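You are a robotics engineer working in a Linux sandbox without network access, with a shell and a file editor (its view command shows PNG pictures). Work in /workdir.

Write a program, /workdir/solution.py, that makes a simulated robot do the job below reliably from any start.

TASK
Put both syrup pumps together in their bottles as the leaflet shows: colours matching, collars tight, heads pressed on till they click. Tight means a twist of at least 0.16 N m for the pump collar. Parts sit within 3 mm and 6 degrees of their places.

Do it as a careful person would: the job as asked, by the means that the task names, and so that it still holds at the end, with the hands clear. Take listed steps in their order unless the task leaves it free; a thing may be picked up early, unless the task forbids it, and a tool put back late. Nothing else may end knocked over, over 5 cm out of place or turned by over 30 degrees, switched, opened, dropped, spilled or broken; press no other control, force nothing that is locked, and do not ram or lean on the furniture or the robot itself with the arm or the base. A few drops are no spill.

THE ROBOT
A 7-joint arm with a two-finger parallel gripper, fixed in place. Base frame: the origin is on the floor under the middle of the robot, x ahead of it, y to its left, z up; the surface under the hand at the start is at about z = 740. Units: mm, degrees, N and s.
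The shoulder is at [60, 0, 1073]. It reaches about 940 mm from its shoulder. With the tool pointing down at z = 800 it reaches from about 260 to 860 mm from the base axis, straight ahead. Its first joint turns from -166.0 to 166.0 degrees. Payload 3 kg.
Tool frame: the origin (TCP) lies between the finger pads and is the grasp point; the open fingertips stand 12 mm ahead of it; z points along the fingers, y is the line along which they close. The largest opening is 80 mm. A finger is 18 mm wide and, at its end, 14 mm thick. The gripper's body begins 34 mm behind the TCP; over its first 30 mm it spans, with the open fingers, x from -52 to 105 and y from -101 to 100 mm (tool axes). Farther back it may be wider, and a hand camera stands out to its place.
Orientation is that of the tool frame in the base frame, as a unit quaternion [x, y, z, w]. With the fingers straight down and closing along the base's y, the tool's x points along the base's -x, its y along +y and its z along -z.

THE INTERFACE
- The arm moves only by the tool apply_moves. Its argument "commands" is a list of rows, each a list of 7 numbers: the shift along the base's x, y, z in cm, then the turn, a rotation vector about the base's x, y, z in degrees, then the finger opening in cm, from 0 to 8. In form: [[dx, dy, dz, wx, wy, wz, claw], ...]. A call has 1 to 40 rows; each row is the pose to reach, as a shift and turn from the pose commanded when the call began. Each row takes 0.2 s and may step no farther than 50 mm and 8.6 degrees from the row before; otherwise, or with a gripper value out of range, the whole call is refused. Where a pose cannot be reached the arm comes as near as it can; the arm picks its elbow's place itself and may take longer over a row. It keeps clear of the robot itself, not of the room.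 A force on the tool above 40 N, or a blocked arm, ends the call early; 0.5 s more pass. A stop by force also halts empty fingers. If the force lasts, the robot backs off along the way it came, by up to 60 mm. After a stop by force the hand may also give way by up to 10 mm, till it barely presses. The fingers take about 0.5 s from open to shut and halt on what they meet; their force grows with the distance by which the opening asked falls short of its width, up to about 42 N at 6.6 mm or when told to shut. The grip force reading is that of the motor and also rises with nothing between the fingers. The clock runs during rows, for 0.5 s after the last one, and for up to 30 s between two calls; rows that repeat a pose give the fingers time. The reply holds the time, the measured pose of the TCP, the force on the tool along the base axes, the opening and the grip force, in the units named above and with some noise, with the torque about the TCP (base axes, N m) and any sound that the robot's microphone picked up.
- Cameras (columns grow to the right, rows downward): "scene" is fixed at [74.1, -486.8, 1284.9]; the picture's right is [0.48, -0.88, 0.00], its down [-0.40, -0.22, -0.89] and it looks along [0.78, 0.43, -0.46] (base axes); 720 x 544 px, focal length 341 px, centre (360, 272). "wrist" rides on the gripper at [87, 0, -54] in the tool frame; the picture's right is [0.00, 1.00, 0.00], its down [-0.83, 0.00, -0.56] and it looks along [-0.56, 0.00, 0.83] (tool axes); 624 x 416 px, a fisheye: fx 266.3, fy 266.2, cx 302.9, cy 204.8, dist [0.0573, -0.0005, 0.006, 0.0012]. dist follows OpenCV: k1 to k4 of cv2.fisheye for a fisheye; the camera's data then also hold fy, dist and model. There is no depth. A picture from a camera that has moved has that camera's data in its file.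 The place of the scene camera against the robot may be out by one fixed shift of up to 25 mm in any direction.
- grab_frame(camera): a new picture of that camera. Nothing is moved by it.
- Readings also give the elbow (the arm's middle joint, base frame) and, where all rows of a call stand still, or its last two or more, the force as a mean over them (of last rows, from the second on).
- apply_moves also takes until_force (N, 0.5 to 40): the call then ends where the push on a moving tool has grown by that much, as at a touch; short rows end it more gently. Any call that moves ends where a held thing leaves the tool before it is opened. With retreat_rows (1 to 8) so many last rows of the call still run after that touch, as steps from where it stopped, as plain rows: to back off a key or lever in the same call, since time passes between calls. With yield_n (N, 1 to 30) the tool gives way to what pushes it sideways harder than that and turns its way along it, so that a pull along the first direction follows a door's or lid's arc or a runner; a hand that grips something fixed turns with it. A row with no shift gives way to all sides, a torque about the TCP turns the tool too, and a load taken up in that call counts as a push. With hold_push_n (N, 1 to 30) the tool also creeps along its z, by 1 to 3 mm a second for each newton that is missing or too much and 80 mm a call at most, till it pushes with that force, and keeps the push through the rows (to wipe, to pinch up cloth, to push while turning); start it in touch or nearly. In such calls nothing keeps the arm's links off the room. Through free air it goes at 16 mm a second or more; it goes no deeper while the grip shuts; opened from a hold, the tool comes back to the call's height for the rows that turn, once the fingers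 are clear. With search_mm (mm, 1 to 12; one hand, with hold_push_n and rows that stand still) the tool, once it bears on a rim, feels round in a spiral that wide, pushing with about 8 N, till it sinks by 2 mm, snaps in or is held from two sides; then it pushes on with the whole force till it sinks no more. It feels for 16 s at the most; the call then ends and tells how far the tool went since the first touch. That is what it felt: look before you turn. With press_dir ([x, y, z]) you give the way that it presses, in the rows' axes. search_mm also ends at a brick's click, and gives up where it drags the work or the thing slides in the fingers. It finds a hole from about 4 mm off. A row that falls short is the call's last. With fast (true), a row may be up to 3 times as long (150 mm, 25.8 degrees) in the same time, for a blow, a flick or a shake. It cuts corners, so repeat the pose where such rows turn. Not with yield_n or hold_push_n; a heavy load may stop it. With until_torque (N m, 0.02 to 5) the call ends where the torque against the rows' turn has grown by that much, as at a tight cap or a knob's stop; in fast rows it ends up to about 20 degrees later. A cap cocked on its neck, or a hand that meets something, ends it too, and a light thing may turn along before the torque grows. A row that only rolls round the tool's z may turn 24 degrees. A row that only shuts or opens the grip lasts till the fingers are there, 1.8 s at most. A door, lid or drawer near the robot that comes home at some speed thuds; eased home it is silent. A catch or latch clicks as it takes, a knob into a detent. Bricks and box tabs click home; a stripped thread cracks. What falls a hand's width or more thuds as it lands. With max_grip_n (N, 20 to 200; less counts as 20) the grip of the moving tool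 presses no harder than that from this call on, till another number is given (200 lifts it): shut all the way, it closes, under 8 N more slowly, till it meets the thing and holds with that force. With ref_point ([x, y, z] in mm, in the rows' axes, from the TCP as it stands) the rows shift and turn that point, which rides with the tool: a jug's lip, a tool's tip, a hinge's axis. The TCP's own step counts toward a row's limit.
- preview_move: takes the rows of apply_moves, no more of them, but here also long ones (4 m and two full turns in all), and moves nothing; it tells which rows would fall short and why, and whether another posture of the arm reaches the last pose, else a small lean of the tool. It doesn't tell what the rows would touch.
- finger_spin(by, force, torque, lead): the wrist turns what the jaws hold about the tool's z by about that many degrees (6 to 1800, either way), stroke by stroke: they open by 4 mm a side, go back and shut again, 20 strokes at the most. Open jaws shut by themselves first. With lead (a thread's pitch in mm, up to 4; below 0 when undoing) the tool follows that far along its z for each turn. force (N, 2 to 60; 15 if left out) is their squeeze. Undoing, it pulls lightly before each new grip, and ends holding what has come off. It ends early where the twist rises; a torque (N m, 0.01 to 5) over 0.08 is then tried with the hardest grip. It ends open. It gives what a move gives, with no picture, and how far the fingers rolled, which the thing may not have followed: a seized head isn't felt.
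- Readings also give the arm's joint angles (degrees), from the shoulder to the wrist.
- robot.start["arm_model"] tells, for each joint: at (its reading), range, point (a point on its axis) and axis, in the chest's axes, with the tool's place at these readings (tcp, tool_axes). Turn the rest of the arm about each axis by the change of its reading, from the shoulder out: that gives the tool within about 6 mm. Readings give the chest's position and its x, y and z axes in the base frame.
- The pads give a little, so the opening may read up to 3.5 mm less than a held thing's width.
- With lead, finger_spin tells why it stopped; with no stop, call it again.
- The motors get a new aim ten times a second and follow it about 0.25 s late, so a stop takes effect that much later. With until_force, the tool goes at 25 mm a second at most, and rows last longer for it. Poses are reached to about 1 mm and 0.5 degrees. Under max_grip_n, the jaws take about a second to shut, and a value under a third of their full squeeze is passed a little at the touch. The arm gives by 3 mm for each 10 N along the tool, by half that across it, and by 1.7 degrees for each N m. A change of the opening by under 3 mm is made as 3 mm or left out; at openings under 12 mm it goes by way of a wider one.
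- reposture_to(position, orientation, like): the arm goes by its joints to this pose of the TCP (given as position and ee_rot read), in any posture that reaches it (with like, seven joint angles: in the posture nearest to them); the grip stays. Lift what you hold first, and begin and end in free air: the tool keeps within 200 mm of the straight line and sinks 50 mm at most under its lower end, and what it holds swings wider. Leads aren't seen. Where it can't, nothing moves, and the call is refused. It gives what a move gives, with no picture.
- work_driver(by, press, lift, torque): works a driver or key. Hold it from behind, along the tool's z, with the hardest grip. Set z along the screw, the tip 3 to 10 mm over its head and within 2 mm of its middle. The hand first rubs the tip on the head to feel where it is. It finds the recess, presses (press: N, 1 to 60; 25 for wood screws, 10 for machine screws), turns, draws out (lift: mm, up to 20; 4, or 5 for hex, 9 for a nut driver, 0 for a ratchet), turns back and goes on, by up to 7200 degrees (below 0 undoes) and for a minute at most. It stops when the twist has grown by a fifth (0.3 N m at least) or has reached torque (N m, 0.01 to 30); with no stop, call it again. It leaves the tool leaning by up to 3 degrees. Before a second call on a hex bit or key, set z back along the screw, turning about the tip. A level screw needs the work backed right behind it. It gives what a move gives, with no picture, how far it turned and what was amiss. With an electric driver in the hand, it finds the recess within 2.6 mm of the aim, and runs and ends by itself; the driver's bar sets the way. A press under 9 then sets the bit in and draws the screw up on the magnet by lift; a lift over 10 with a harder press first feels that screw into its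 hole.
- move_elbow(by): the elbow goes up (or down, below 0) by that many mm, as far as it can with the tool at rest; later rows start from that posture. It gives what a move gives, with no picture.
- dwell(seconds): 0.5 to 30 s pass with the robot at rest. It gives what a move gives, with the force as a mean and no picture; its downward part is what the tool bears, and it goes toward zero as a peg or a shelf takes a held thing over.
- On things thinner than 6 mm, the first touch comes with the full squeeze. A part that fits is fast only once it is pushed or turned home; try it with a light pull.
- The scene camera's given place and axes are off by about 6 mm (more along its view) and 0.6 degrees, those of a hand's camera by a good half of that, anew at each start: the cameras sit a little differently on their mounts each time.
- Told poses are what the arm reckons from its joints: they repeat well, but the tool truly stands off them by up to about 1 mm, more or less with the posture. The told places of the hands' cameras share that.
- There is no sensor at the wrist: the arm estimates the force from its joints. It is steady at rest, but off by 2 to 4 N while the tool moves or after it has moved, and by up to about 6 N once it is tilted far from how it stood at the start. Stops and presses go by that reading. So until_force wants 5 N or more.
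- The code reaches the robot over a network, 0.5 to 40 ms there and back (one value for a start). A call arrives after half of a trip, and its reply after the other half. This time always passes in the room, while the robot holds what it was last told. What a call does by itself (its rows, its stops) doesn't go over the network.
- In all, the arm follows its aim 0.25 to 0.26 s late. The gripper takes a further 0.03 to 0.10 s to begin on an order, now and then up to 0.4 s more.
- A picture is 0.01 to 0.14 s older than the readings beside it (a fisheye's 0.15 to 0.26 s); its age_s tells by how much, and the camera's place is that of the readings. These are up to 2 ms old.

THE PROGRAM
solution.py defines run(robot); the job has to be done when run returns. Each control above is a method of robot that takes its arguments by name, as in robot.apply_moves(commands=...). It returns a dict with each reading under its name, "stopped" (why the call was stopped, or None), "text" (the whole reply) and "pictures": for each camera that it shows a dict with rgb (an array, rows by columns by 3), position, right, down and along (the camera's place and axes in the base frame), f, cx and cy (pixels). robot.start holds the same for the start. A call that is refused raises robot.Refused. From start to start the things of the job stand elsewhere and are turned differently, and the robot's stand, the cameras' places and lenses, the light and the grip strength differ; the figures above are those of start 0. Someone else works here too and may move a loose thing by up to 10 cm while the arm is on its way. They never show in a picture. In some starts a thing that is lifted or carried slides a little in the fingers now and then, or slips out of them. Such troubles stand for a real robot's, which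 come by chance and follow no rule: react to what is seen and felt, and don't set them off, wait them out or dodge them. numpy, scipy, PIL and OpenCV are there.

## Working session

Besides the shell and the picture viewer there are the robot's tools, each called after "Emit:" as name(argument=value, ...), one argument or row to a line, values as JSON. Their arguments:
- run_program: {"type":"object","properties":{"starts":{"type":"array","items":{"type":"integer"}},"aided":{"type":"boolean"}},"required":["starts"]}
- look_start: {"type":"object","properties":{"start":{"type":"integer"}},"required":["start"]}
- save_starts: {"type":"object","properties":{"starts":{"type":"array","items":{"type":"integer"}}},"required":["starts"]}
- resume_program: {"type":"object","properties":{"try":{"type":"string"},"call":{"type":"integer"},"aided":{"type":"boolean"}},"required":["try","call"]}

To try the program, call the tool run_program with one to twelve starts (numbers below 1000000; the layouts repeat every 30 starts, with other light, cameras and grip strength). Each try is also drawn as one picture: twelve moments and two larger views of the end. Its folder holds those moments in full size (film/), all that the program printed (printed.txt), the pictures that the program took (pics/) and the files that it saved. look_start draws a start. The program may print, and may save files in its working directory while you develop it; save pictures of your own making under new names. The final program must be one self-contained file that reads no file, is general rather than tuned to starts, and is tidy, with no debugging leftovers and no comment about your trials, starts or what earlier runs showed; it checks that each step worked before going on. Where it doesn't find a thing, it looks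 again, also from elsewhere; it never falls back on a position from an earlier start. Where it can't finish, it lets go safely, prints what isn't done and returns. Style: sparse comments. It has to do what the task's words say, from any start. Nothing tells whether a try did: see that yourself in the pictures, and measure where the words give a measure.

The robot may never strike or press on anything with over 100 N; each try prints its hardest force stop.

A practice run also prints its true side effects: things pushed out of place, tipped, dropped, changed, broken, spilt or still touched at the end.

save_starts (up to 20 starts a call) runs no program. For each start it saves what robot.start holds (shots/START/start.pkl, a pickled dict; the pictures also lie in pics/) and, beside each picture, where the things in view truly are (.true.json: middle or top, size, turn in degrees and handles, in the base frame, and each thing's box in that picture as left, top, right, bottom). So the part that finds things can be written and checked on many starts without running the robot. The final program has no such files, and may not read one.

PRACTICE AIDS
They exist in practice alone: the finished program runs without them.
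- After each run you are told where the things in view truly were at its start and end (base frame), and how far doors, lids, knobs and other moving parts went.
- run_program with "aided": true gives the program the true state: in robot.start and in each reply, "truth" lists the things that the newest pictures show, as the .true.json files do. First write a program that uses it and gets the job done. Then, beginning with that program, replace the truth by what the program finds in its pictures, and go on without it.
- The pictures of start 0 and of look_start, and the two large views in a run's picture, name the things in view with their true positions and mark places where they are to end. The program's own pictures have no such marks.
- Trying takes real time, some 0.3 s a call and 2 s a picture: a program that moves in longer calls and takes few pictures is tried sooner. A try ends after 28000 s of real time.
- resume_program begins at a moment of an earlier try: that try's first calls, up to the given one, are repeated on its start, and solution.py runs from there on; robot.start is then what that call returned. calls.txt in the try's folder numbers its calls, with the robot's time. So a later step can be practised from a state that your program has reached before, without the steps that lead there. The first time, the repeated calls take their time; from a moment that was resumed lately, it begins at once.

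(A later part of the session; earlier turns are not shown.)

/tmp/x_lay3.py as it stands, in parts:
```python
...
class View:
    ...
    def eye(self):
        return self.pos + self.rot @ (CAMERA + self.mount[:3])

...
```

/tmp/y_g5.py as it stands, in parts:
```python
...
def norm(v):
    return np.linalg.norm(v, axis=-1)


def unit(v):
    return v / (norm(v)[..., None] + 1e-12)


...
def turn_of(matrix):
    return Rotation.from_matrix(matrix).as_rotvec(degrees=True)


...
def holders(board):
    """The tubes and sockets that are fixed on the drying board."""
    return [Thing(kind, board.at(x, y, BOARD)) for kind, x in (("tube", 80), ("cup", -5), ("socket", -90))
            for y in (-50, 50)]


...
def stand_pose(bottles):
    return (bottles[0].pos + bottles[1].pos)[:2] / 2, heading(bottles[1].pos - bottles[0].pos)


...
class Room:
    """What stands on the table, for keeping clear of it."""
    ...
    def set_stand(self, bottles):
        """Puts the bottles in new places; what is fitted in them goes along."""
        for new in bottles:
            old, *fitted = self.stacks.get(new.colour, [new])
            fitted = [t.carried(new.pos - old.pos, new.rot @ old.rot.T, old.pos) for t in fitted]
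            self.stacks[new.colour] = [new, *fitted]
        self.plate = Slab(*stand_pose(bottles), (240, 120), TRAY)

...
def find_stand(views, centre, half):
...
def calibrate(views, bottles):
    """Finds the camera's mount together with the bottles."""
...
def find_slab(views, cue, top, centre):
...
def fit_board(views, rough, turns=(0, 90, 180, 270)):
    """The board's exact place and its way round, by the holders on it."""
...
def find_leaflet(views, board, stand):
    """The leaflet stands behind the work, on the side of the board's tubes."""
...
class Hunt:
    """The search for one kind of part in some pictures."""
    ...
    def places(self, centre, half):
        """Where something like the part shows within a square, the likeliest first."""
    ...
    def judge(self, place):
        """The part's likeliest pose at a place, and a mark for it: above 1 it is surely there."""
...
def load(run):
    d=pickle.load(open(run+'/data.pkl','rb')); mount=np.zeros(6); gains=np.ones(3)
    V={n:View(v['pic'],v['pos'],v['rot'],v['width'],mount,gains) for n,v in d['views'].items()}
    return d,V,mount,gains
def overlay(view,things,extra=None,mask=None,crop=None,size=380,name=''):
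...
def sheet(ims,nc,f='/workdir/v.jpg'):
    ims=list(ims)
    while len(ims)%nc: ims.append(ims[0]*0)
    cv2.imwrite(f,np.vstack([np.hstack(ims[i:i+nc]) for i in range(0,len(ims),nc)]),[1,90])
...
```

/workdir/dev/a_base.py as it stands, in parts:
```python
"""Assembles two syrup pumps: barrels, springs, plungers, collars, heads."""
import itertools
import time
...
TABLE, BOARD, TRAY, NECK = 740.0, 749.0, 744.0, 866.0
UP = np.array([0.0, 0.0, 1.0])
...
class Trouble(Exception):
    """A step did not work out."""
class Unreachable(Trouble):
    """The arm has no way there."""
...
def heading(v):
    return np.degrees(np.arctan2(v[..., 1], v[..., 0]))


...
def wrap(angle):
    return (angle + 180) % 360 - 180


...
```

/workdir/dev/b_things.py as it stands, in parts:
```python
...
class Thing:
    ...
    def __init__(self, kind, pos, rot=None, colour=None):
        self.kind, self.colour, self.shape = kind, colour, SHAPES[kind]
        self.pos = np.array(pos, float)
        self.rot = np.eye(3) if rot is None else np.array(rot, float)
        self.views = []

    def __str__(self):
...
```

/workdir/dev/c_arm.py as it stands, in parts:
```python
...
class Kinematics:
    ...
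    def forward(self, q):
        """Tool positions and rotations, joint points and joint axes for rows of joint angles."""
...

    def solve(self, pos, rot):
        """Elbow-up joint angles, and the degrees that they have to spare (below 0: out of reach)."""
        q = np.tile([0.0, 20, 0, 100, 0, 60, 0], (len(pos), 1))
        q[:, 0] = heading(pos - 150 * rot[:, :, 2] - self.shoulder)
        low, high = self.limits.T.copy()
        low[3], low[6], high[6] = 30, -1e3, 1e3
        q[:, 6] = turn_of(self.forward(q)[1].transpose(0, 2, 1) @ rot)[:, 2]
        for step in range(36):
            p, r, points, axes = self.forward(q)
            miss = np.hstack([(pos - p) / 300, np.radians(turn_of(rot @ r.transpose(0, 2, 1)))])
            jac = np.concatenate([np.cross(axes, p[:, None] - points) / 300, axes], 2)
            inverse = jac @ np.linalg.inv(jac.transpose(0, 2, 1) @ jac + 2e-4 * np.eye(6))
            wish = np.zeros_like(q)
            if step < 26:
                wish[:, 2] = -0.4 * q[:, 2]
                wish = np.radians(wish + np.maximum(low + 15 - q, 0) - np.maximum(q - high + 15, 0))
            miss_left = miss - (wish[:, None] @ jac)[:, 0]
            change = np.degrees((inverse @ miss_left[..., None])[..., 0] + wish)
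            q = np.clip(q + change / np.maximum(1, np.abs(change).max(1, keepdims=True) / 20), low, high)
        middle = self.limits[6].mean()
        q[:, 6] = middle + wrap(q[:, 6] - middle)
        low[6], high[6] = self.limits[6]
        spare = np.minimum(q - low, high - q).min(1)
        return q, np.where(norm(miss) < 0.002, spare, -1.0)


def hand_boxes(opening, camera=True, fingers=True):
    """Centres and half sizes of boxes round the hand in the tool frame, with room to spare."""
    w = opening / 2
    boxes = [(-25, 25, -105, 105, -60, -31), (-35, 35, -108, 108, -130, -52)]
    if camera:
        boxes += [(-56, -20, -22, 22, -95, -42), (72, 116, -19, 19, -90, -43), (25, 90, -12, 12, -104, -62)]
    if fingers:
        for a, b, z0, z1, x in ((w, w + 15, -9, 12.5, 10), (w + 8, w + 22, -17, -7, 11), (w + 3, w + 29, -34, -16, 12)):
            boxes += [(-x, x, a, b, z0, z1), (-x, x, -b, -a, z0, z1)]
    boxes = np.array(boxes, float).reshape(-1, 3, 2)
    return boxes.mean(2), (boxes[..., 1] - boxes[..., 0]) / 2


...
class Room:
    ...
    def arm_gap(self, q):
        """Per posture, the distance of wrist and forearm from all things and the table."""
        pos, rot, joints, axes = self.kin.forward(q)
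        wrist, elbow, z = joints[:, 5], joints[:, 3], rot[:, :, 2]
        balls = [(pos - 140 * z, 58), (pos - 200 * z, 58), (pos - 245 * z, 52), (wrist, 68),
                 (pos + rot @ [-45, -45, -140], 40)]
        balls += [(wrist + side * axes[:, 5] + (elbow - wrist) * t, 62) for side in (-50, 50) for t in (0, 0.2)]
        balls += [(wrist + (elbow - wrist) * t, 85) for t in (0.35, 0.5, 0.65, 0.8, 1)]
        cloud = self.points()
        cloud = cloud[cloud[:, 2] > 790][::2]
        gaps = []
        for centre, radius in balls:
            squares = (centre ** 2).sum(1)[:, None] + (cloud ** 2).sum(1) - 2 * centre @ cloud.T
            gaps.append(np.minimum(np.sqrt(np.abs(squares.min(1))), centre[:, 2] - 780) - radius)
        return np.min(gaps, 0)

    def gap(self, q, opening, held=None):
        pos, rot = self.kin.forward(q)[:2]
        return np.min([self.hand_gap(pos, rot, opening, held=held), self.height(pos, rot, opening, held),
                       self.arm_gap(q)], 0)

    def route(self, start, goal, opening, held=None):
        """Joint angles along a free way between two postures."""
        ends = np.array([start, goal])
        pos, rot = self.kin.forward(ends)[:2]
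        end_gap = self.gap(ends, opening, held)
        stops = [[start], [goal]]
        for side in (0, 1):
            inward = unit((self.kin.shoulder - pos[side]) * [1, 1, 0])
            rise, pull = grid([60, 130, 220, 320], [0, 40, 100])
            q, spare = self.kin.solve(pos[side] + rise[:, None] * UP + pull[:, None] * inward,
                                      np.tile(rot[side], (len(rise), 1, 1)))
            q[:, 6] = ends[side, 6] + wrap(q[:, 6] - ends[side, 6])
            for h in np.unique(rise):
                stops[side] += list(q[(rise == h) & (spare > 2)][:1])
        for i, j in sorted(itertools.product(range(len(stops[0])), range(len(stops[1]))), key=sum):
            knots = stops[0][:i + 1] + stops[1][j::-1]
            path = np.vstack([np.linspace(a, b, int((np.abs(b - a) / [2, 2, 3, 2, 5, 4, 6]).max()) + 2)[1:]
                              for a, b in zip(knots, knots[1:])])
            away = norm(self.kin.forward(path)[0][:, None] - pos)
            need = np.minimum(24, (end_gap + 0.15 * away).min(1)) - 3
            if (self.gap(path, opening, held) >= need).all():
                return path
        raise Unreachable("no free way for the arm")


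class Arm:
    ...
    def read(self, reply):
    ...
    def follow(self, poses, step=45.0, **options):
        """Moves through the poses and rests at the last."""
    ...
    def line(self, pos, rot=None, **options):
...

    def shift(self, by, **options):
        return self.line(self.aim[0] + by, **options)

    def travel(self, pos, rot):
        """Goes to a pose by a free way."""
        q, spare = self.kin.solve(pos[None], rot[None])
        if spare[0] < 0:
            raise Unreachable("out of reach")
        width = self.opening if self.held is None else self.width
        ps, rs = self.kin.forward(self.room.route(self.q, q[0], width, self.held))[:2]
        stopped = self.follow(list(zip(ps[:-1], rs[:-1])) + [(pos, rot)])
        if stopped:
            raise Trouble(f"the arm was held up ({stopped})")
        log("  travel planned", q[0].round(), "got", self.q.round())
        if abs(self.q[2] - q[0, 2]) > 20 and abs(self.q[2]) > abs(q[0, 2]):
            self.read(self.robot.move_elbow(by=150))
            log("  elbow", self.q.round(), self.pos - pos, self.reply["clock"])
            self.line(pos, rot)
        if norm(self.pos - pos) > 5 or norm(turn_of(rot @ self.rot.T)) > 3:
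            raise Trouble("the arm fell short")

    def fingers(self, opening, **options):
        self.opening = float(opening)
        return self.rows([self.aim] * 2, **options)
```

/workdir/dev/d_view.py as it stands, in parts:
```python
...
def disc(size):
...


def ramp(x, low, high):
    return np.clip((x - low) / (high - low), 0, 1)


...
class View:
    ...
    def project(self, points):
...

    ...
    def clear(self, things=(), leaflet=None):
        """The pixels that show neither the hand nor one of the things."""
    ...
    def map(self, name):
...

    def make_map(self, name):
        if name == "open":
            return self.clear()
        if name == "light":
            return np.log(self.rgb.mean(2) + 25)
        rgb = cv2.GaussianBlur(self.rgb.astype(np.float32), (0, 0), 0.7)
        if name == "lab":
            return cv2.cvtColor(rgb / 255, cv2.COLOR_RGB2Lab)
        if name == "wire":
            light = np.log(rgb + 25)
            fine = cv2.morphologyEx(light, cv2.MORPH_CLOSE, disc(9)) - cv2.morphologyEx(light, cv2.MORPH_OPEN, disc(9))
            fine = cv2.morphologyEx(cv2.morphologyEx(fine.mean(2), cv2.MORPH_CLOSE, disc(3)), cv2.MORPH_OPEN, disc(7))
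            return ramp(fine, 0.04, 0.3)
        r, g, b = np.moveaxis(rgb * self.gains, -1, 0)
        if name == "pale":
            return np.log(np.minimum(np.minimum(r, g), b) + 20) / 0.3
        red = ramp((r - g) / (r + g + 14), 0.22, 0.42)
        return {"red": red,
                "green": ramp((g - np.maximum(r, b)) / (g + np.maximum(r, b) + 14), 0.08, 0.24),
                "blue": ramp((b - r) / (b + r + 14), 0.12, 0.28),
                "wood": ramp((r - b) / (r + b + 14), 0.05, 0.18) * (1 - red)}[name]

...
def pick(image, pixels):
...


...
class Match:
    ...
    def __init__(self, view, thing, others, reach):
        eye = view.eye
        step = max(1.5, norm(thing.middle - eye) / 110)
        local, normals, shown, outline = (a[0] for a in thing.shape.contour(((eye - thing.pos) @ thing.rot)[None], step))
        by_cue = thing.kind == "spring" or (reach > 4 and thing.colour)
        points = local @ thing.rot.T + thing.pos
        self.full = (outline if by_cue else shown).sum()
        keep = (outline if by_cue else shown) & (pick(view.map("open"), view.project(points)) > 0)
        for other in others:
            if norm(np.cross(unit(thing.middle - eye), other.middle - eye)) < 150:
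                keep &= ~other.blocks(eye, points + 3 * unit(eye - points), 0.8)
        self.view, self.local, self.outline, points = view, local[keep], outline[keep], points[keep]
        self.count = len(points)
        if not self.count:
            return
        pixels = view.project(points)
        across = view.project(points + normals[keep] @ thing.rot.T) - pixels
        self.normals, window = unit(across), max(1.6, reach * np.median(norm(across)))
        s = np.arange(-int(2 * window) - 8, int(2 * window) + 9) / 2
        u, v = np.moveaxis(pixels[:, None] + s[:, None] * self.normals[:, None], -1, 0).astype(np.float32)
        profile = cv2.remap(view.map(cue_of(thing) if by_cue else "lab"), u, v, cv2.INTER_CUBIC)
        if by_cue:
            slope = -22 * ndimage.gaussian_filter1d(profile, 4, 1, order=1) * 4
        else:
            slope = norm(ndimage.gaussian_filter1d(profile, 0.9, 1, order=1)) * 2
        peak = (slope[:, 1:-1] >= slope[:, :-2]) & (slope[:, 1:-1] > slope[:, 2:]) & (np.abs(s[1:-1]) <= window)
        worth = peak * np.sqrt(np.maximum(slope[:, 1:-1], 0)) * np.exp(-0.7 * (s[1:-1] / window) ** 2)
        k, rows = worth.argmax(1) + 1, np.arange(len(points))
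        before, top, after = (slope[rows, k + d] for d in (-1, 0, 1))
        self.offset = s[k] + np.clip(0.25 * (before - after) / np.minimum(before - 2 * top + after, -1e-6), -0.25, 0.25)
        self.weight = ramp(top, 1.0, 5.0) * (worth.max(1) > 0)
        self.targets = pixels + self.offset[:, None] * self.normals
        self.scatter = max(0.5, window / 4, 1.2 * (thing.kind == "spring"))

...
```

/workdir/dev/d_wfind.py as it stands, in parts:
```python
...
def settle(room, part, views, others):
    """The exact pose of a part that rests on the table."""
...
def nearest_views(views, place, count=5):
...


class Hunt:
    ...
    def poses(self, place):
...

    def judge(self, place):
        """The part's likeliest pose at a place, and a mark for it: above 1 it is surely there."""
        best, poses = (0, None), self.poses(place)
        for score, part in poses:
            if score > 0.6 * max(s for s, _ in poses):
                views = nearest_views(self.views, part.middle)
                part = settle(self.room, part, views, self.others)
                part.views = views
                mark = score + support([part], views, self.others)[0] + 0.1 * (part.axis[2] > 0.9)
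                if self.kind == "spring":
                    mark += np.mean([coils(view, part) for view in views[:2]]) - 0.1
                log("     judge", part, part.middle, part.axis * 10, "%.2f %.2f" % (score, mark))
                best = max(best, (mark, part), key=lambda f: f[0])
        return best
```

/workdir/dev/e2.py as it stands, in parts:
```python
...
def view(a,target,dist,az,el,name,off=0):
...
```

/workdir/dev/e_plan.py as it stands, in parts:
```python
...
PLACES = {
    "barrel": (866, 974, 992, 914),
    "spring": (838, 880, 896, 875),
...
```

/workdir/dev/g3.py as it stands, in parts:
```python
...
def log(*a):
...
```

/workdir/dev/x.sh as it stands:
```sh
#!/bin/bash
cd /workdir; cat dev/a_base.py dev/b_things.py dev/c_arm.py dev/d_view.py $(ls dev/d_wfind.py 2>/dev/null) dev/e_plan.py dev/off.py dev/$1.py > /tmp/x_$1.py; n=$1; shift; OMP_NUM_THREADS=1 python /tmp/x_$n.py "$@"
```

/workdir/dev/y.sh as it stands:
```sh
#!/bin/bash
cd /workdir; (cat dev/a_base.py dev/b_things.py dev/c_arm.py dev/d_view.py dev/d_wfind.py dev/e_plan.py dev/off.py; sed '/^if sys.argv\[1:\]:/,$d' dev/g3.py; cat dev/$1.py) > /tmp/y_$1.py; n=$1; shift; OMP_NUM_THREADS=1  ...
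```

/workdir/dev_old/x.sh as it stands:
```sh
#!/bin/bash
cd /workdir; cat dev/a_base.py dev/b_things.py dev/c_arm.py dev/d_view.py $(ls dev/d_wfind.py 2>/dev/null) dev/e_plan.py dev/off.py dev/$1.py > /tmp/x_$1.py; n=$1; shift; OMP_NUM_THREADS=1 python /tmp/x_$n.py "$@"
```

```bash
cd /workdir && python - <<'EOF'
p='dev/c_arm.py'; s=open(p).read()
old=s[s.index('        wrist, elbow, z = joints'):s.index('        cloud = self.points()\n')]
new='''        wrist, elbow, z = joints[:, 5], joints[:, 3], rot[:, :, 2]
        back = axes[:, 4] * np.sign(((elbow - wrist) * axes[:, 4]).sum(1, keepdims=True))
        balls = [(pos - 140 * z, 56), (pos - 200 * z, 56), (pos - 245 * z, 52), (pos + rot @ [-45, -45, -140], 40)]
        balls += [(wrist + t * back, 60) for t in (0, 190, 250, 310)]
        for side in (-1, 1):
            balls += [(wrist + 75 * side * axes[:, 5] + t * back, r) for t, r in ((0, 58), (70, 50), (130, 50))]
            balls += [(elbow + 52 * side * axes[:, 3], 62), ((elbow + wrist + 310 * back) / 2 + 30 * side * axes[:, 3], 60)]
'''
s=s.replace(old,new); open(p,'w').write(s)
EOF
dev/y.sh g5 | grep -v "\[-1.\]"
cat > dev/g6.py <<'EOF'
import re
d,V,mount,gains=load('runs/011_start0'); kin=Kinematics(d['start'])
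L=[l for l in open('runs/011_start0/log.txt') if 'planned' in l or 'elbow' in l]
arr=lambda s:np.array(s.split(),float)
q=None
for l in L:
    A=[arr(x) for x in re.findall(r'\[([^\]]*)\]',l)]
    if 'elbow' in l: q=A[0]; continue
    if q is not None:
        path=np.linspace(q,A[0],60); ps,rs=kin.forward(path)[:2]; x=q.copy()
        for pos,rot in zip(ps,rs):
            p,r,points,axes=kin.forward(x[None])
            miss=np.hstack([(pos-p)/300,np.radians(turn_of(rot@r.transpose(0,2,1)))])[0]
            jac=np.concatenate([np.cross(axes,p[:,None]-points)/300,axes],2)[0]
            x=x+np.degrees(np.linalg.pinv(jac.T)@miss)
        print(A[1],x.round())
    q=A[1]
EOF
dev/y.sh g6
```

```text
[[-164.  -99. -164.    6. -164.  -33. -209.]
 [ 164.   99.  164.  174.  164.  179.  119.]] [  60.1    0.1 1073. ]
[770. 480. 779.] 0 20 [ 2.8  1.9 -9.4] [34. 79. -0. 39.  0. 42. -0.] [9.1] [-15.6]
[770. 480. 779.] 0 30 [ 4.1  2.8 -8.7] [34. 72.  0. 56.  0. 21. -0.] [26.4] [20.8]
[770. 480. 779.] 0 40 [ 5.3  3.6 -7.7] [34. 72.  0. 63.  0.  5. -0.] [27.2] [23.6]
[770. 480. 779.] 0 50 [ 6.3  4.3 -6.4] [34. 74.  0. 64. -0. -9. -0.] [24.3] [4.6]
[770. 480. 779.] 180 20 [ 2.8  1.9 -9.4] [  34.   79.    0.   39.    0.   42. -180.] [9.] [-15.8]
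[770. 480. 779.] 180 30 [ 4.1  2.8 -8.7] [  34.   72.    0.   56.   -0.   21. -180.] [26.4] [20.6]
[770. 480. 779.] 180 40 [ 5.3  3.6 -7.7] [  33.   72.    1.   63.   -3.    5. -178.] [27.2] [22.8]
[770. 480. 779.] 180 50 [ 6.3  4.3 -6.4] [  34.   74.   -1.   64.   -8.   -9. -172.] [24.4] [-0.9]
[ 916. -173.  782.] 0 30 [ 4.9 -1.  -8.7] [-11.  78.  -0.  45.   0.  27.  -0.] [14.5] [-15.3]
[ 916. -173.  782.] 0 40 [ 6.3 -1.3 -7.7] [-11.  76.   0.  54.   0.  10.  -0.] [23.] [-2.]
[ 916. -173.  782.] 0 50 [ 7.5 -1.5 -6.4] [-11.  78.   0.  56.   0.  -4.  -0.] [21.] [-15.7]
[ 916. -173.  782.] 180 30 [ 4.9 -1.  -8.7] [ -11.   78.    0.   44.   -0.   27. -180.] [14.5] [-15.3]
[ 916. -173.  782.] 180 40 [ 6.3 -1.3 -7.7] [ -12.   76.    1.   54.   -2.   10. -179.] [23.] [-1.4]
[ 916. -173.  782.] 180 50 [ 7.5 -1.5 -6.4] [ -13.   78.    0.   56.   -9.   -4. -172.] [20.9] [-13.3]
[ 25. -36. -20. 140.  -9.  89.  11.] [ 24. -35. -20. 140.  -9.  89.  11.]
[ -4. -37. -25. 140. -12.  90.  14.] [ -3. -37. -26. 140. -12.  90.  15.]
[ -8.  21. -19.  85.   6.  90.  -4.] [ -8.  21. -20.  85.   6.  90.  -4.]
[10. 20. -5. 85.  1. 90. -1.] [11. 20. -6. 85.  2. 90. -1.]
[28. 20.  9. 85. -3. 90.  2.] [29. 20.  9. 85. -3. 90.  2.]
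[ 22.  19. -17. 118.   8.  44.  89.] [ 21.  20. -15. 117.   7.  44.  90.]
[ 12.  15.  -6. 116.   2.  49.   9.] [ 12.  15.  -6. 116.   2.  49.   9.]
[  1.  19.   5. 117.  -2.  44. -73.] [  1.  19.   5. 117.  -2.  44. -74.]
[ -10.   16.   17.  116.   -6.   49. -156.] [ -10.   16.   17.  116.   -6.   49. -156.]
[ -28.   24.    4.  112.   -2.   44. -159.] [ -28.   24.    3.  112.   -2.   44. -159.]
[-14.  25. -12. 112.   8.  44. -80.] [-15.  24. -10. 112.   6.  44. -79.]
[ -1.  27. -25. 112.  16.  45.  -0.] [ -0.  27. -26. 112.  16.  45.  -1.]
[ -2.  27. -24. 111.  16.  45.  85.] [ -2.  26. -24. 112.  15.  45.  85.]
[-13.  32. -25. 115.  19.  38.  70.] [-13.  32. -24. 114.  19.  38.  70.]
[-39.  22.  -0. 133. -10.   1.  11.] [-40.  23.   1. 134. -12.   1.  12.]
[-34.  31.   9. 120. -10.  20.   3.] [-34.  30.  10. 120. -11.  19.   4.]
[-17.  33.  -7. 111.   5.  36.  73.] [-16.  33.  -8. 111.   5.  36.  72.]
[-21.  19.  -7. 132.   0.  26.  52.] [-22.  19.  -6. 132.  -0.  27.  53.]
[-30.  23.   6. 127. -14.  37. -33.] [-33.  23.   9. 127. -16.  38. -31.]
[-62.  46. -10.  92.  16.  32. -20.] [-63.  46.  -8.  93.  14.  32. -19.]
[-73.  50.   4.  80.  -3.  49. -88.] [-73.  50.   4.  80.  -3.  50. -88.]
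[ -66.   25.   30.  113.  -18.   45. -148.] [ -66.   25.   31.  113.  -18.   46. -148.]
[-43.  22.   6. 114.  -3.  44. -73.] [-43.  22.   7. 114.  -4.  44. -73.]
[-30.  22.  -7. 113.   4.  44.   7.] [-30.  22.  -7. 114.   4.  44.   7.]
[-16.  24. -22. 113.  12.  45.  87.] [-17.  23. -21. 114.  11.  45.  87.]
```

```bash
cd /workdir
cat dev/t3.py dev/t4.py; grep -n "reposture" -B2 -A3 dev/m*.py | head -40
```

```text
ims=[]
for run in sys.argv[1:]:
    d,V,mount,gains=load(run); T=lambda n:[t for t in d['truth'] if t['name']==n]
    print('==',run); t0=time.time(); _log=log; log=lambda *a:None
    room=Room(d['start'])
    O=[V['o%d'%i] for i in range(6)]; K=[V['k%d'%i] for i in range(4)]; M=[V['m%d'%i] for i in range(4)]
    px=np.concatenate([v.rgb[v.clear()] for v in O[:3]]).astype(float)+5
    gains[:]=np.median(px[:,1:2]/px,0)
    B=find_stand(O[:3],(550,0),600); B=calibrate(K+O[3:],B)
    for v in V.values(): v.maps.pop('open',0)
    S=stand_pose(B)[0]
    room.tray=find_slab(O,'blue',TRAY,S); b=find_slab(O,'wood',BOARD,S); room.board=b=fit_board(O[3:],b); room.leaflet=l=find_leaflet(O,b,S)
    room.stacks={b.colour:[b] for b in B}; room.holders=holders(b)
    for kind,colour,n in (('barrel',None,2),('plunger','red',1),('plunger','green',1),('collar',None,2)):
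        H=Hunt(room,O[3:]+K+M,kind,colour)
        for p in H.places(room.tray.centre if kind=='collar' else b.centre,400)[:n]:
            m,part=H.judge(p); room.loose.append(part); print(part,part.middle,part.axis*10,'%.2f'%m)
    log=_log
    print('springs',[t['centre'] for t in T('pump spring')],np.array(Hunt(room,O[3:]+K+M,'spring',None).places(b.centre,400)))
    for j in (0,1):
        vs=[V['s%da'%j],V['s%db'%j]]; H=Hunt(room,vs,'spring',None); c=np.array(T('pump spring')[j]['centre']); print(' true',c)
        m,part=H.judge(c+[5,-5,0]); ims+=[overlay(v,[part],crop=(part.middle,45),size=225) for v in vs]
        print(' false')
        for p in H.places(c,120):
            if min(norm(p-t['centre']) for t in T('pump spring'))>25: H.judge(p)
sheet(ims,8)
def coils(view,part,pitch):
    eye=(view.eye-part.pos)@part.rot
    a,h=np.meshgrid(heading(eye)+np.arange(-60,61,12.),np.arange(1,29.1,.5),indexing='ij')
    P=(7*level(a)+h[...,None]*UP)@part.rot.T+part.pos
    u,v=np.moveaxis(view.project(P),-1,0).astype('f4')
    I=cv2.remap(np.log(view.rgb.astype('f4').mean(2)+25),u,v,cv2.INTER_CUBIC)
    I=I-ndimage.gaussian_filter1d(I,4,1)
    z=(I*np.exp(2j*np.pi*h/pitch)).mean(1)
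    return [np.abs(z).mean()*1.41/(I.std()+.02),np.abs((z*np.exp(1j*np.radians(a[:,0]))).mean())*1.41/(I.std()+.02),np.abs((z*np.exp(-1j*np.radians(a[:,0]))).mean())*1.41/(I.std()+.02)]
MT={0:([-6.1,-0.3,2.7,-0.1,-0.1,0.3],[.98,0,0]),7:([3.,-5.7,5.2,-0.1,0.4,0.1],[0,1.08,0]),17:([4.9,-0.1,-4.4,-0.2,0.,-0.1],[1.45,.4,0])}
pit=np.arange(3.2,5.7,.2); print(pit)
for s in MT:
    d,V,mount,gains=load(f'runs/010_start{s}'); mount[:]=MT[s][0]
    for j,t in enumerate([t for t in d['truth'] if t['name']=='pump spring']):
        p=Thing('spring',np.array(t['centre'])-MT[s][1]-15*UP)
        for n in 'ab':
            v=V['s%d%s'%(j,n)]; R=np.array([coils(v,p,q) for q in pit]); print(s,j,n,(R[:,0]*100).astype(int),(R[:,1:].max(0)*100).astype(int),'el',int(90-angle_between(v.eye-p.middle,UP)))
dev/m2.py-40-    room.things+= [Thing('barrel',N),Thing('plunger',N+2*UP)]
dev/m2.py-41-    q=room.kin.solve(np.array([[630,-200,1000.]]),DOWN[None])[0][0]
dev/m2.py:42:    t=time.time(); r=arm.read(robot.reposture_to(position=[630,-200,1000.],orientation=[0,1,0,0],like=list(map(float,q)))); print(q,time.time()-t); short(r)
dev/m2.py-43-    p,r=pick(arm,room,T['c'],N-17*UP,75,'c')
dev/m2.py-44-    arm.line(p+45*UP,r); tr(arm,'c_low')
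dev/m2.py-45-    arm.line(p,r,until_force=7,step=5); short(arm.reply); tr(arm,'c_touch')
```

```bash
cd /workdir && python - <<'EOF'
p='dev/d_view.py'; s=open(p).read()
old=s[s.index('        if name == "wire":'):s.index('        if name == "pale":')]
new='''        r, g, b = np.moveaxis(rgb * self.gains, -1, 0)
        if name == "wire":
            light = cv2.GaussianBlur(self.map("light"), (0, 0), 0.7)
            fine = cv2.morphologyEx(light, cv2.MORPH_CLOSE, disc(9)) - cv2.morphologyEx(light, cv2.MORPH_OPEN, disc(9))
            fine = cv2.morphologyEx(cv2.morphologyEx(fine, cv2.MORPH_CLOSE, disc(3)), cv2.MORPH_OPEN, disc(7))
            tint = cv2.GaussianBlur(np.ptp([r, g, b], axis=0) / (r + g + b + 20), (0, 0), 1)
            return 0.6 * ramp(fine, 0.04, 0.25) + 0.6 * ramp(-tint, -0.17, -0.05)
'''
s=s.replace(old,new)
old=s[s.index('        by_cue = thing.kind'):s.index('        for other in others:\n            if norm(np.cross(unit(thing.middle')]
new='''        wiry, by_colour = thing.kind == "spring", reach > 4 and thing.colour
        points, keep = local @ thing.rot.T + thing.pos, outline if wiry or by_colour else shown
        self.full = keep.sum()
        keep = keep & (pick(view.map("open"), view.project(points)) > 0)
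'''
s=s.replace(old,new)
old=s[s.index('        profile = cv2.remap(view.map(cue_of'):s.index('        peak = (slope')]
new='''        profile = cv2.remap(view.map(thing.colour if by_colour else "lab"), u, v, cv2.INTER_CUBIC)
        if wiry:
            # coils have edges all over, so the outline is where the background begins
            ground = profile[:, s > window + 1]
            profile = ramp(norm((profile - ground.mean(1, keepdims=True)) * [0.6, 1, 1]), 2, 12)
            profile = np.maximum.accumulate(profile[:, ::-1], 1)[:, ::-1]
            slope = -40 * ndimage.gaussian_filter1d(profile, 2, 1, order=1)
        elif by_colour:
            slope = -88 * ndimage.gaussian_filter1d(profile, 4, 1, order=1)
        else:
            slope = 2 * norm(ndimage.gaussian_filter1d(profile, 0.9, 1, order=1))
'''
s=s.replace(old,new)
s=s.replace('1.2 * (thing.kind == "spring"))','0.9 * wiry)')
open(p,'w').write(s)
EOF
cat > dev/t5.py <<'EOF'
ims=[]
def room_of(O,K,M,B=None):
    room=Room(d['start'])
    px=np.concatenate([v.rgb[v.clear()] for v in O[:3]]).astype(float)+5
    gains[:]=np.median(px[:,1:2]/px,0)
    B=find_stand(O[:3],(550,0),600); B=calibrate(K+O[3:],B)
    for v in V.values(): v.maps.pop('open',0)
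    S=stand_pose(B)[0]
    room.tray=find_slab(O,'blue',TRAY,S); b=find_slab(O,'wood',BOARD,S); room.board=b=fit_board(O[3:],b); room.leaflet=l=find_leaflet(O,b,S)
    room.set_stand(B); room.holders=holders(b)
    for kind,colour,n in (('barrel',None,2),('plunger','red',1),('plunger','green',1),('collar',None,2)):
        H=Hunt(room,O[3:]+K+M,kind,colour)
        for p in H.places(room.tray.centre if kind=='collar' else b.centre,400)[:n]:
            m,part=H.judge(p); room.loose.append(part)
    for t in room.things: t.views=[]
    return room
import os
for run in ('runs/010_start0','runs/010_start7','runs/010_start17','runs/011_start0'):
    d,V,mount,gains=load(run)
    print('==',run); _log=log; log=lambda *a:None
    if '010' in run:
        O=[V['o%d'%i] for i in range(6)]; K=[V['k%d'%i] for i in range(4)]; M=[V['m%d'%i] for i in range(4)]; C=[[V['s%da'%j],V['s%db'%j]] for j in (0,1)]; S=[t['centre'] for t in d['truth'] if t['name']=='pump spring']
    else:
        O,K,M=([V[i] for i in r] for r in (range(6),range(6,10),range(10,14))); C=[[V[16],V[17]],[V[18],V[19]],[V[20],V[21]]]; S=[(632,-247,764),(522,-228,764),(309,-686,755)]
    f=run+'/room.pkl'
    if not os.path.exists(f): pickle.dump((room_of(O,K,M),mount,gains),open(f,'wb'))
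    room,mount[:],gains[:]=pickle.load(open(f,'rb'))
    log=_log
    H=Hunt(room,O[3:]+K+M,'spring',None); P=H.places(room.board.centre,400); print('springs',S)
    for p in P[:4]: H.judge(p)
    for vs,c in zip(C,S):
        H=Hunt(room,vs,'spring',None); c=np.array(c); print(' true',c)
        m,part=H.judge(c+[5,-5,0]); ims+=[overlay(v,[part],crop=(part.middle,28),size=215) for v in vs]
        print(' false')
        for p in H.places(c,120)[:4]:
            if min(norm(p-t) for t in S)>25: H.judge(p)
sheet(ims,6)
EOF
dev/x.sh t5
```

```text
== runs/010_start0
springs [[632.0, -247.0, 764.0], [522.0, -228.0, 764.0]]
     judge spring [ 631.5 -239.8  758.5] [-0.3  9.9 -1.3] 0.43 0.85
     judge spring [ 631.1 -247.5  764. ] [ 0.  0. 10.] 0.71 1.62
     judge spring [ 527.9 -224.2  755.2] [9.4 3.2 1.4] 0.44 1.13
     judge spring [ 520.2 -227.9  764. ] [ 0.  0. 10.] 0.52 1.23
     judge spring [ 776.1 -349.8  748.1] [-0.3 10.   0.9] 0.24 0.88
     judge spring [ 527.8 -222.8  754.7] [8.6 5.  1.3] 0.46 1.11
     judge spring [ 520.2 -227.9  764. ] [ 0.  0. 10.] 0.46 1.17
 true [ 632. -247.  764.]
     judge spring [ 632.6 -239.1  757.3] [1.3 9.9 0.2] 0.54 1.13
     judge spring [ 631.5 -246.4  764. ] [ 0.  0. 10.] 0.72 2.01
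 false
     judge spring [ 727.  -124.   756.7] [ 9.9 -1.   0.7] 0.17 0.46
     judge spring [ 581.8 -111.8  749.7] [ 9.9  0.8 -1. ] 0.15 0.52
 true [ 522. -228.  764.]
     judge spring [ 524.5 -220.4  756.8] [4.3 9.  0.1] 0.58 1.39
     judge spring [ 521.3 -227.2  764. ] [ 0.  0. 10.] 0.61 1.83
 false
     judge spring [ 495.5 -112.8  752.5] [10.   0.3 -0.9] 0.23 0.69
     judge spring [ 459.4 -133.7  747.5] [ 9.9 -0.4 -1. ] 0.23 0.64
     judge spring [ 467.1 -150.   755. ] [ 0.  0. 10.] 0.18 0.60
== runs/010_start7
springs [[463.0, -239.0, 764.0], [620.0, -348.0, 764.0]]
     judge spring [ 619.6 -348.6  764. ] [ 0.  0. 10.] 0.66 1.83
     judge spring [ 462.6 -238.7  764. ] [ 0.  0. 10.] 0.57 1.35
     judge spring [ 559.1 -103.9  746.2] [10.   0.1 -0. ] 0.27 0.70
     judge spring [ 573.9 -104.6  755. ] [ 0.  0. 10.] 0.19 0.53
     judge spring [ 514.1 -406.9  748.7] [3.  9.4 1.3] 0.25 0.69
     judge spring [ 516.4 -399.8  755. ] [ 0.  0. 10.] 0.19 0.53
 true [ 463. -239.  764.]
     judge spring [ 470.9 -238.5  754. ] [10.   0.3  0.3] 0.48 1.18
     judge spring [ 462.3 -239.   764. ] [ 0.  0. 10.] 0.73 2.15
 false
     judge spring [ 544.4 -100.5  749.2] [ 9.9  0.9 -1.2] 0.24 0.82
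     judge spring [544.3 -94.9 755. ] [ 0.  0. 10.] 0.17 0.50
     judge spring [ 528.1 -103.9  752.4] [10.   0.4 -0.3] 0.23 0.78
     judge spring [ 453.7 -169.6  746.4] [ 0.  10.   0.1] 0.21 0.58
 true [ 620. -348.  764.]
     judge spring [ 624.5 -344.   757.3] [ 7.7  6.4 -0.1] 0.62 1.27
     judge spring [ 619.3 -348.6  764. ] [ 0.  0. 10.] 0.85 2.38
 false
     judge spring [ 557.3 -398.5  746.8] [ 9.9  0.3 -1. ] 0.22 0.60
     judge spring [ 536.2 -390.1  755. ] [ 0.  0. 10.] 0.25 0.67
     judge spring [ 731.4 -398.8  746.2] [10.   0.   0.2] 0.24 0.61
== runs/010_start17
springs [[228.0, -520.0, 764.0], [375.0, -432.0, 764.0]]
     judge spring [ 232.5 -521.7  760.9] [-8.8  4.6  1. ] 0.38 0.86
     judge spring [ 227.2 -520.4  764. ] [ 0.  0. 10.] 0.63 1.34
     judge spring [ 364.6 -431.1  750.8] [ 9.9 -0.6  1.1] 0.41 0.90
     judge spring [ 374.6 -432.2  764. ] [ 0.  0. 10.] 0.54 1.28
     judge spring [ 329.2 -316.9  749.2] [ 6.9  7.2 -0.8] 0.30 0.70
     judge spring [ 335.8 -309.3  755. ] [ 0.  0. 10.] 0.21 0.46
     judge spring [ 261.3 -389.4  750.2] [ 5.4  8.4 -0.9] 0.23 0.68
     judge spring [ 269.7 -377.7  755. ] [ 0.  0. 10.] 0.16 0.43
 true [ 228. -520.  764.]
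     judge spring [ 234.5 -521.6  755.3] [ 9.9 -0.4 -1.4] 0.56 1.24
     judge spring [ 226.4 -521.1  764. ] [ 0.  0. 10.] 0.74 2.00
 false
     judge spring [ 233.  -418.9  751.2] [6.8 7.2 1.3] 0.30 0.80
     judge spring [ 239.7 -412.9  755. ] [ 0.  0. 10.] 0.28 0.68
     judge spring [ 185.9 -468.5  749.9] [6.9 7.2 1.1] 0.29 0.61
     judge spring [ 186.3 -468.2  755. ] [ 0.  0. 10.] 0.27 0.66
     judge spring [ 186.2 -541.8  747.6] [-7.2  6.9  0.4] 0.22 0.50
 true [ 375. -432.  764.]
     judge spring [ 367.8 -427.1  759.8] [-8.6  5.  -1.1] 0.48 0.84
     judge spring [ 374.4 -432.4  764. ] [ 0.  0. 10.] 0.71 1.68
 false
     judge spring [ 318.2 -328.3  748.7] [ 7.   7.2 -0.1] 0.30 0.61
     judge spring [ 330.1 -316.   748.3] [ 6.6  7.4 -1.1] 0.30 0.61
     judge spring [ 233.5 -407.7  746.8] [-7.1  6.9  1.2] 0.27 0.83
     judge spring [ 240.8 -411.   755. ] [ 0.  0. 10.] 0.24 0.57
== runs/011_start0
springs [(632, -247, 764), (522, -228, 764), (309, -686, 755)]
     judge spring [ 631.3 -247.1  764. ] [ 0.  0. 10.] 0.71 1.61
     judge spring [ 527.9 -224.4  752.4] [8.5 5.2 1. ] 0.38 0.78
     judge spring [ 521.2 -228.2  764. ] [ 0.  0. 10.] 0.50 1.31
     judge spring [ 595.2 -343.7  760. ] [-8.7  4.7 -1.6] 0.30 0.72
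     judge spring [ 596.  -338.5  764. ] [ 0.  0. 10.] 0.35 0.79
     judge spring [ 774.2 -278.7  753.2] [-2.   9.7  1.6] 0.26 0.78
 true [ 632 -247  764]
     judge spring [ 638.  -249.8  758.6] [-9.3  3.8 -0.5] 0.41 1.13
     judge spring [ 631.1 -246.8  764. ] [ 0.  0. 10.] 0.65 1.87
 false
     judge spring [ 610.6 -331.2  757.2] [ 5.9  8.1 -0.2] 0.23 0.61
     judge spring [ 595.7 -342.4  764. ] [ 0.  0. 10.] 0.27 0.81
     judge spring [ 559.3 -258.5  756.6] [ 5.6  8.2 -1.2] 0.23 0.47
     judge spring [ 561.3 -250.2  764. ] [ 0.  0. 10.] 0.20 0.55
     judge spring [ 597.4 -119.4  757.2] [10.   0.4 -0.7] 0.22 0.70
     judge spring [ 585.  -116.5  764. ] [ 0.  0. 10.] 0.15 nan
 true [ 522 -228  764]
     judge spring [ 527.8 -226.9  757.8] [10.   0.6  0. ] 0.43 0.98
     judge spring [ 520.9 -228.2  764. ] [ 0.  0. 10.] 0.53 1.43
 false
     judge spring [ 600.  -349.3  755.7] [-4.6  8.7 -1.6] 0.25 0.83
     judge spring [ 594.  -339.4  764. ] [ 0.  0. 10.] 0.22 0.84
     judge spring [ 435.2 -121.3  747.8] [-0.1  9.9 -1.2] 0.23 0.42
     judge spring [ 433.5 -121.4  755. ] [ 0.  0. 10.] 0.15 0.44
 true [ 309 -686  755]
     judge spring [ 298.9 -688.9  745.3] [7.7 6.4 0.1] 0.25 0.56
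     judge spring [ 297.  -685.4  755. ] [ 0.  0. 10.] 0.16 0.54
 false
     judge spring [ 308.7 -733.1  752.5] [9.9 0.3 1. ] 0.27 0.83
     judge spring [ 301.7 -734.8  755. ] [ 0.  0. 10.] 0.18 0.55
     judge spring [ 417.9 -692.5  746.2] [-2.1  9.8 -0.2] 0.23 0.56
     judge spring [ 426.3 -683.2  755. ] [ 0.  0. 10.] 0.28 0.82
     judge spring [ 366.2 -702.4  748.3] [-1.8  9.8  0.2] 0.26 0.59
     judge spring [ 289.3 -785.1  750.8] [-4.9  8.6  1.2] 0.25 0.59
     judge spring [ 283.6 -775.1  755. ] [ 0.  0. 10.] 0.26 0.73
numpy/_core/fromnumeric.py:3860: RuntimeWarning: Mean of empty slice.
  return _methods._mean(a, axis=axis, dtype=dtype,
numpy/_core/_methods.py:144: RuntimeWarning: invalid value encountered in scalar divide
  ret = ret.dtype.type(ret / rcount)
```

View /workdir/v.jpg

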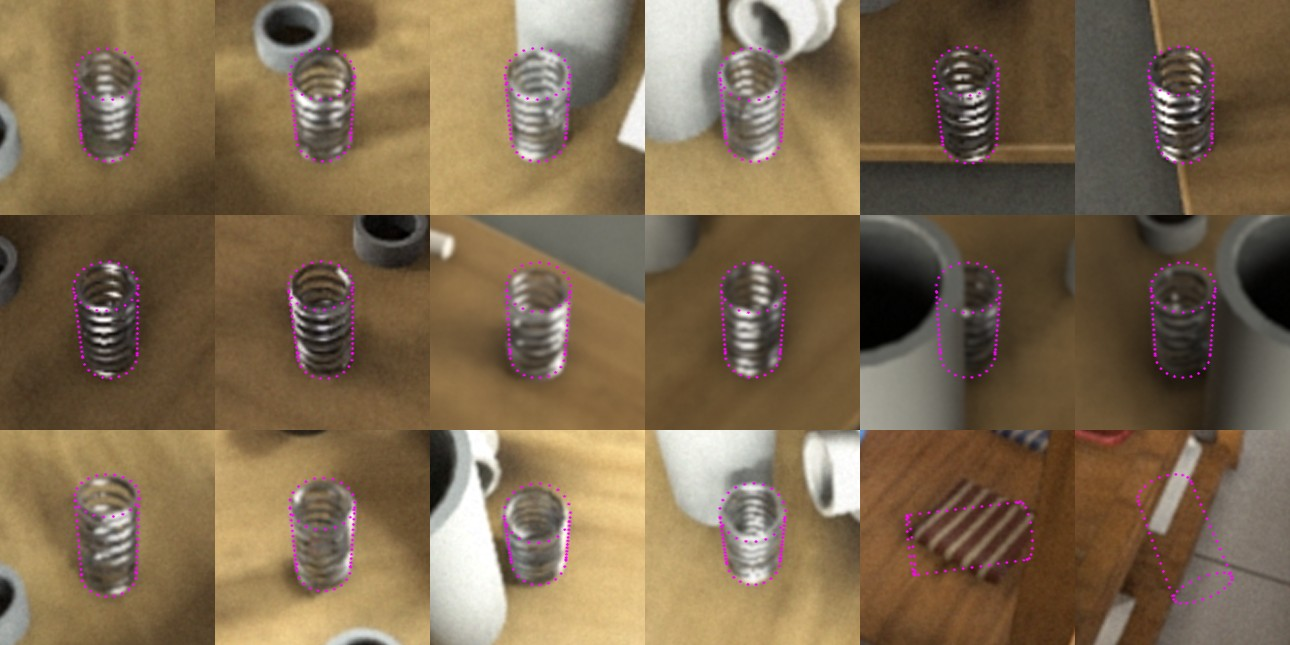

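```bash
cd /workdir && python - <<'EOF'
p='dev/c_arm.py'; s=open(p).read()
old=s[s.index('    def solve('):s.index('def hand_boxes')]
new='''    def toward(self, q, pos, rot):
        """How far the tool misses some poses, the Jacobians and their inverses."""
        p, r, points, axes = self.forward(q)
        miss = np.hstack([(pos - p) / 300, np.radians(turn_of(rot @ r.transpose(0, 2, 1)))])
        jac = np.concatenate([np.cross(axes, p[:, None] - points) / 300, axes], 2)
        return miss, jac, jac @ np.linalg.inv(jac.transpose(0, 2, 1) @ jac + 2e-4 * np.eye(6))

    def spare(self, q):
        return np.minimum(q - self.limits[:, 0], self.limits[:, 1] - q).min(1)

    def solve(self, pos, rot, roll=None):
        """Elbow-up joint angles, and the degrees that they have to spare (below 0: out of reach)."""
        q = np.tile([0.0, 20, 0, 100, 0, 60, 0], (len(pos), 1))
        q[:, 0] = heading(pos - 150 * rot[:, :, 2] - self.shoulder)
        low, high = self.limits.T.copy()
        low[3], low[6], high[6] = 30, -1e3, 1e3
        q[:, 6] = turn_of(self.forward(q)[1].transpose(0, 2, 1) @ rot)[:, 2]
        for step in range(28):
            miss, jac, inverse = self.toward(q, pos, rot)
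            wish = np.zeros_like(q)
            if step < 20:
                wish[:, 2] = -0.5 * q[:, 2]
                wish = np.radians(wish + np.maximum(low + 15 - q, 0) - np.maximum(q - high + 15, 0))
            miss_left = miss - (wish[:, None] @ jac)[:, 0]
            change = np.degrees((inverse @ miss_left[..., None])[..., 0] + wish)
            q = np.clip(q + change / np.maximum(1, np.abs(change).max(1, keepdims=True) / 20), low, high)
        roll = self.limits[6].mean() if roll is None else roll
        q[:, 6] = roll + wrap(q[:, 6] - roll)
        return q, np.where(norm(miss) < 0.002, np.minimum(self.spare(q), q[:, 3] - 30), -1.0)

    def drift(self, q, pos, rot):
        """The postures that the arm takes by itself along a row of poses."""
        postures = [q]
        for p, r in zip(pos, rot):
            miss, _, inverse = self.toward(postures[-1][None], p, r)
            postures.append(postures[-1] + np.degrees(inverse[0] @ miss[0]))
        return np.array(postures[1:])


'''
s=s.replace(old,new)
old=s[s.index('            q, spare = self.kin.solve(pos[side]'):s.index('            for h in np.unique(rise)')]
new='''            q, spare = self.kin.solve(pos[side] + rise[:, None] * UP + pull[:, None] * inward,
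                                      np.tile(rot[side], (len(rise), 1, 1)), ends[side, 6])
'''
s=s.replace(old,new)
old=s[s.index('    def travel('):s.index('    def fingers(')]
new='''    def travel(self, pos, rot):
        """Goes to a pose by a free way; where the elbow would stray, it is set right in free air."""
        room, kin = self.room, self.kin
        goal, spare = kin.solve(pos[None], rot[None])
        if spare[0] < 0:
            raise Unreachable("a place is out of reach")
        here, spare = kin.solve(self.pos[None], self.rot[None], self.q[6])
        width = self.opening if self.held is None else self.width
        path = room.route(here[0] if spare[0] > 0 else self.q, goal[0], width, self.held)
        while len(path):
            ps, rs = kin.forward(path)[:2]
            ps[-1], rs[-1] = pos, rot
            real, cut = kin.drift(self.q, ps, rs), len(path)
            astray = (room.arm_gap(real) < np.minimum(room.arm_gap(path), 45) - 7) | (kin.spare(real) < 2)
            astray |= np.abs(real - path)[:, 2] > 30
            if astray.any():
                free = np.flatnonzero(room.gap(path, width, self.held) > 20)
                cut = free[free <= astray.argmax()].max(initial=free.min(initial=cut))
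            stopped = self.follow(list(zip(ps, rs))[:cut + 1])
            if stopped:
                raise Trouble(f"the arm was held up ({stopped})")
            log("  travel planned", path[min(cut, len(path) - 1)].round(), "got", self.q.round(), "gap", room.arm_gap(self.q[None]))
            if cut < len(path):
                self.set_posture(path[cut])
            path = path[cut + 1:]
        if norm(self.pos - pos) > 1.5:
            self.line(pos, rot)
        if norm(self.pos - pos) > 5 or norm(turn_of(rot @ self.rot.T)) > 3:
            raise Trouble("the arm fell short")

    def set_posture(self, q):
        pos, rot = self.aim
        with contextlib.suppress(self.robot.Refused):
            self.read(self.robot.reposture_to(position=pos.tolist(), like=q.tolist(),
                                              orientation=Rotation.from_matrix(rot).as_quat().tolist()))
        log("  posture", self.q.round(), self.pos - pos, self.reply["clock"], self.reply["stopped"])

'''
s=s.replace(old,new)
s=s.replace('''    def shift(self, by, **options):''','''    def shift(self, by, **options):''')
open(p,'w').write(s)
p='dev/a_base.py'; s=open(p).read()
s=s.replace("import itertools","import contextlib\nimport itertools"); open(p,'w').write(s)
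p='dev/b_things.py'; s=open(p).read()
s=s.replace("        self.views = []\n",""); open(p,'w').write(s)
p='dev/d_wfind.py'; s=open(p).read()
s=s.replace('''                views = nearest_views(self.views, part.middle)
                part = settle(self.room, part, views, self.others)
                part.views = views
''','''                part = settle(self.room, part, views, self.others)
''')
s=s.replace("best, poses = (0, None), self.poses(place)","best, poses, views = (0, None), self.poses(place), nearest_views(self.views, place)")
open(p,'w').write(s)
p='dev/e_plan.py'; s=open(p).read()
s=s.replace('"barrel": (866, 974, 992, 914)','"barrel": (866, 974, 992, 918)'); open(p,'w').write(s)
EOF
grep -n "text" runs/009_start8/printed.txt | head -3; grep -n -i "snap\|heard" -r runs/00[689]*/printed.txt runs/00[689]*/calls.txt | cut -c1-400 | head; head -c 1500 runs/011_start0/calls.txt
```

```text
runs/009_start8/printed.txt:60:    clock: 200.9 | position: [633.4, -42.1, 923.1] | contact_force: [-1.0, 0.1, 10.8] | mean force: [-1.25, -0.12, 11.19] | torque: [0.07, 0.09, 0.14] | width: 32.4 | finger_force: 27.5 | joint angles: [9.6, 16.1, -14.0, 121.5, 5.0, 42.7, 77.3] | heard: snap
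1 1.0 s apply_moves
2 3.0 s apply_moves
3 3.2 s grab_frame
4 5.0 s apply_moves
5 6.1 s move_elbow
6 7.0 s apply_moves
7 7.2 s grab_frame
8 9.1 s apply_moves
9 10.1 s move_elbow
10 11.0 s apply_moves
11 11.2 s grab_frame
12 16.8 s apply_moves
13 16.9 s grab_frame
14 19.4 s apply_moves
15 19.6 s grab_frame
16 22.0 s apply_moves
17 22.2 s grab_frame
18 33.0 s apply_moves
19 33.1 s grab_frame
20 36.4 s apply_moves
21 36.6 s grab_frame
22 39.9 s apply_moves
23 40.1 s grab_frame
24 43.3 s apply_moves
25 43.5 s grab_frame
26 47.8 s apply_moves
27 48.0 s grab_frame
28 51.2 s apply_moves
29 51.4 s grab_frame
30 54.8 s apply_moves
31 55.9 s move_elbow
32 56.9 s apply_moves
33 57.1 s grab_frame
34 60.3 s apply_moves
35 61.2 s move_elbow
36 62.1 s apply_moves
37 62.3 s grab_frame
38 93.2 s apply_moves
39 94.3 s move_elbow
40 95.3 s apply_moves
41 95.5 s grab_frame
42 98.9 s apply_moves
43 99.1 s grab_frame
44 110.1 s apply_moves
45 110.3 s grab_frame
46 113.5 s apply_moves
47 113.7 s grab_frame
48 116.5 s apply_moves
49 116.7 s grab_frame
50 120.8 s apply_moves
51 121.0 s grab_frame
52 125.9 s apply_moves
53 126.1 s grab_frame
54 129.6 s apply_moves
55 129.8 s grab_frame
56 147.6 s apply_moves
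57 148.6 s apply_moves
58 159.7 s apply_moves
59 160.7 s apply_moves
60 164.3 s apply_moves
61 165.4 s move_elbow
62 166.4 s apply_moves
63 166.6 s grab_frame
64 170.0 s apply_moves
65 170.2 s grab_frame
66 173.5 s apply_moves
67 173.7 s grab_frame
68 176.9 s apply_moves
69 177.8 s move_elbow
70 17
```

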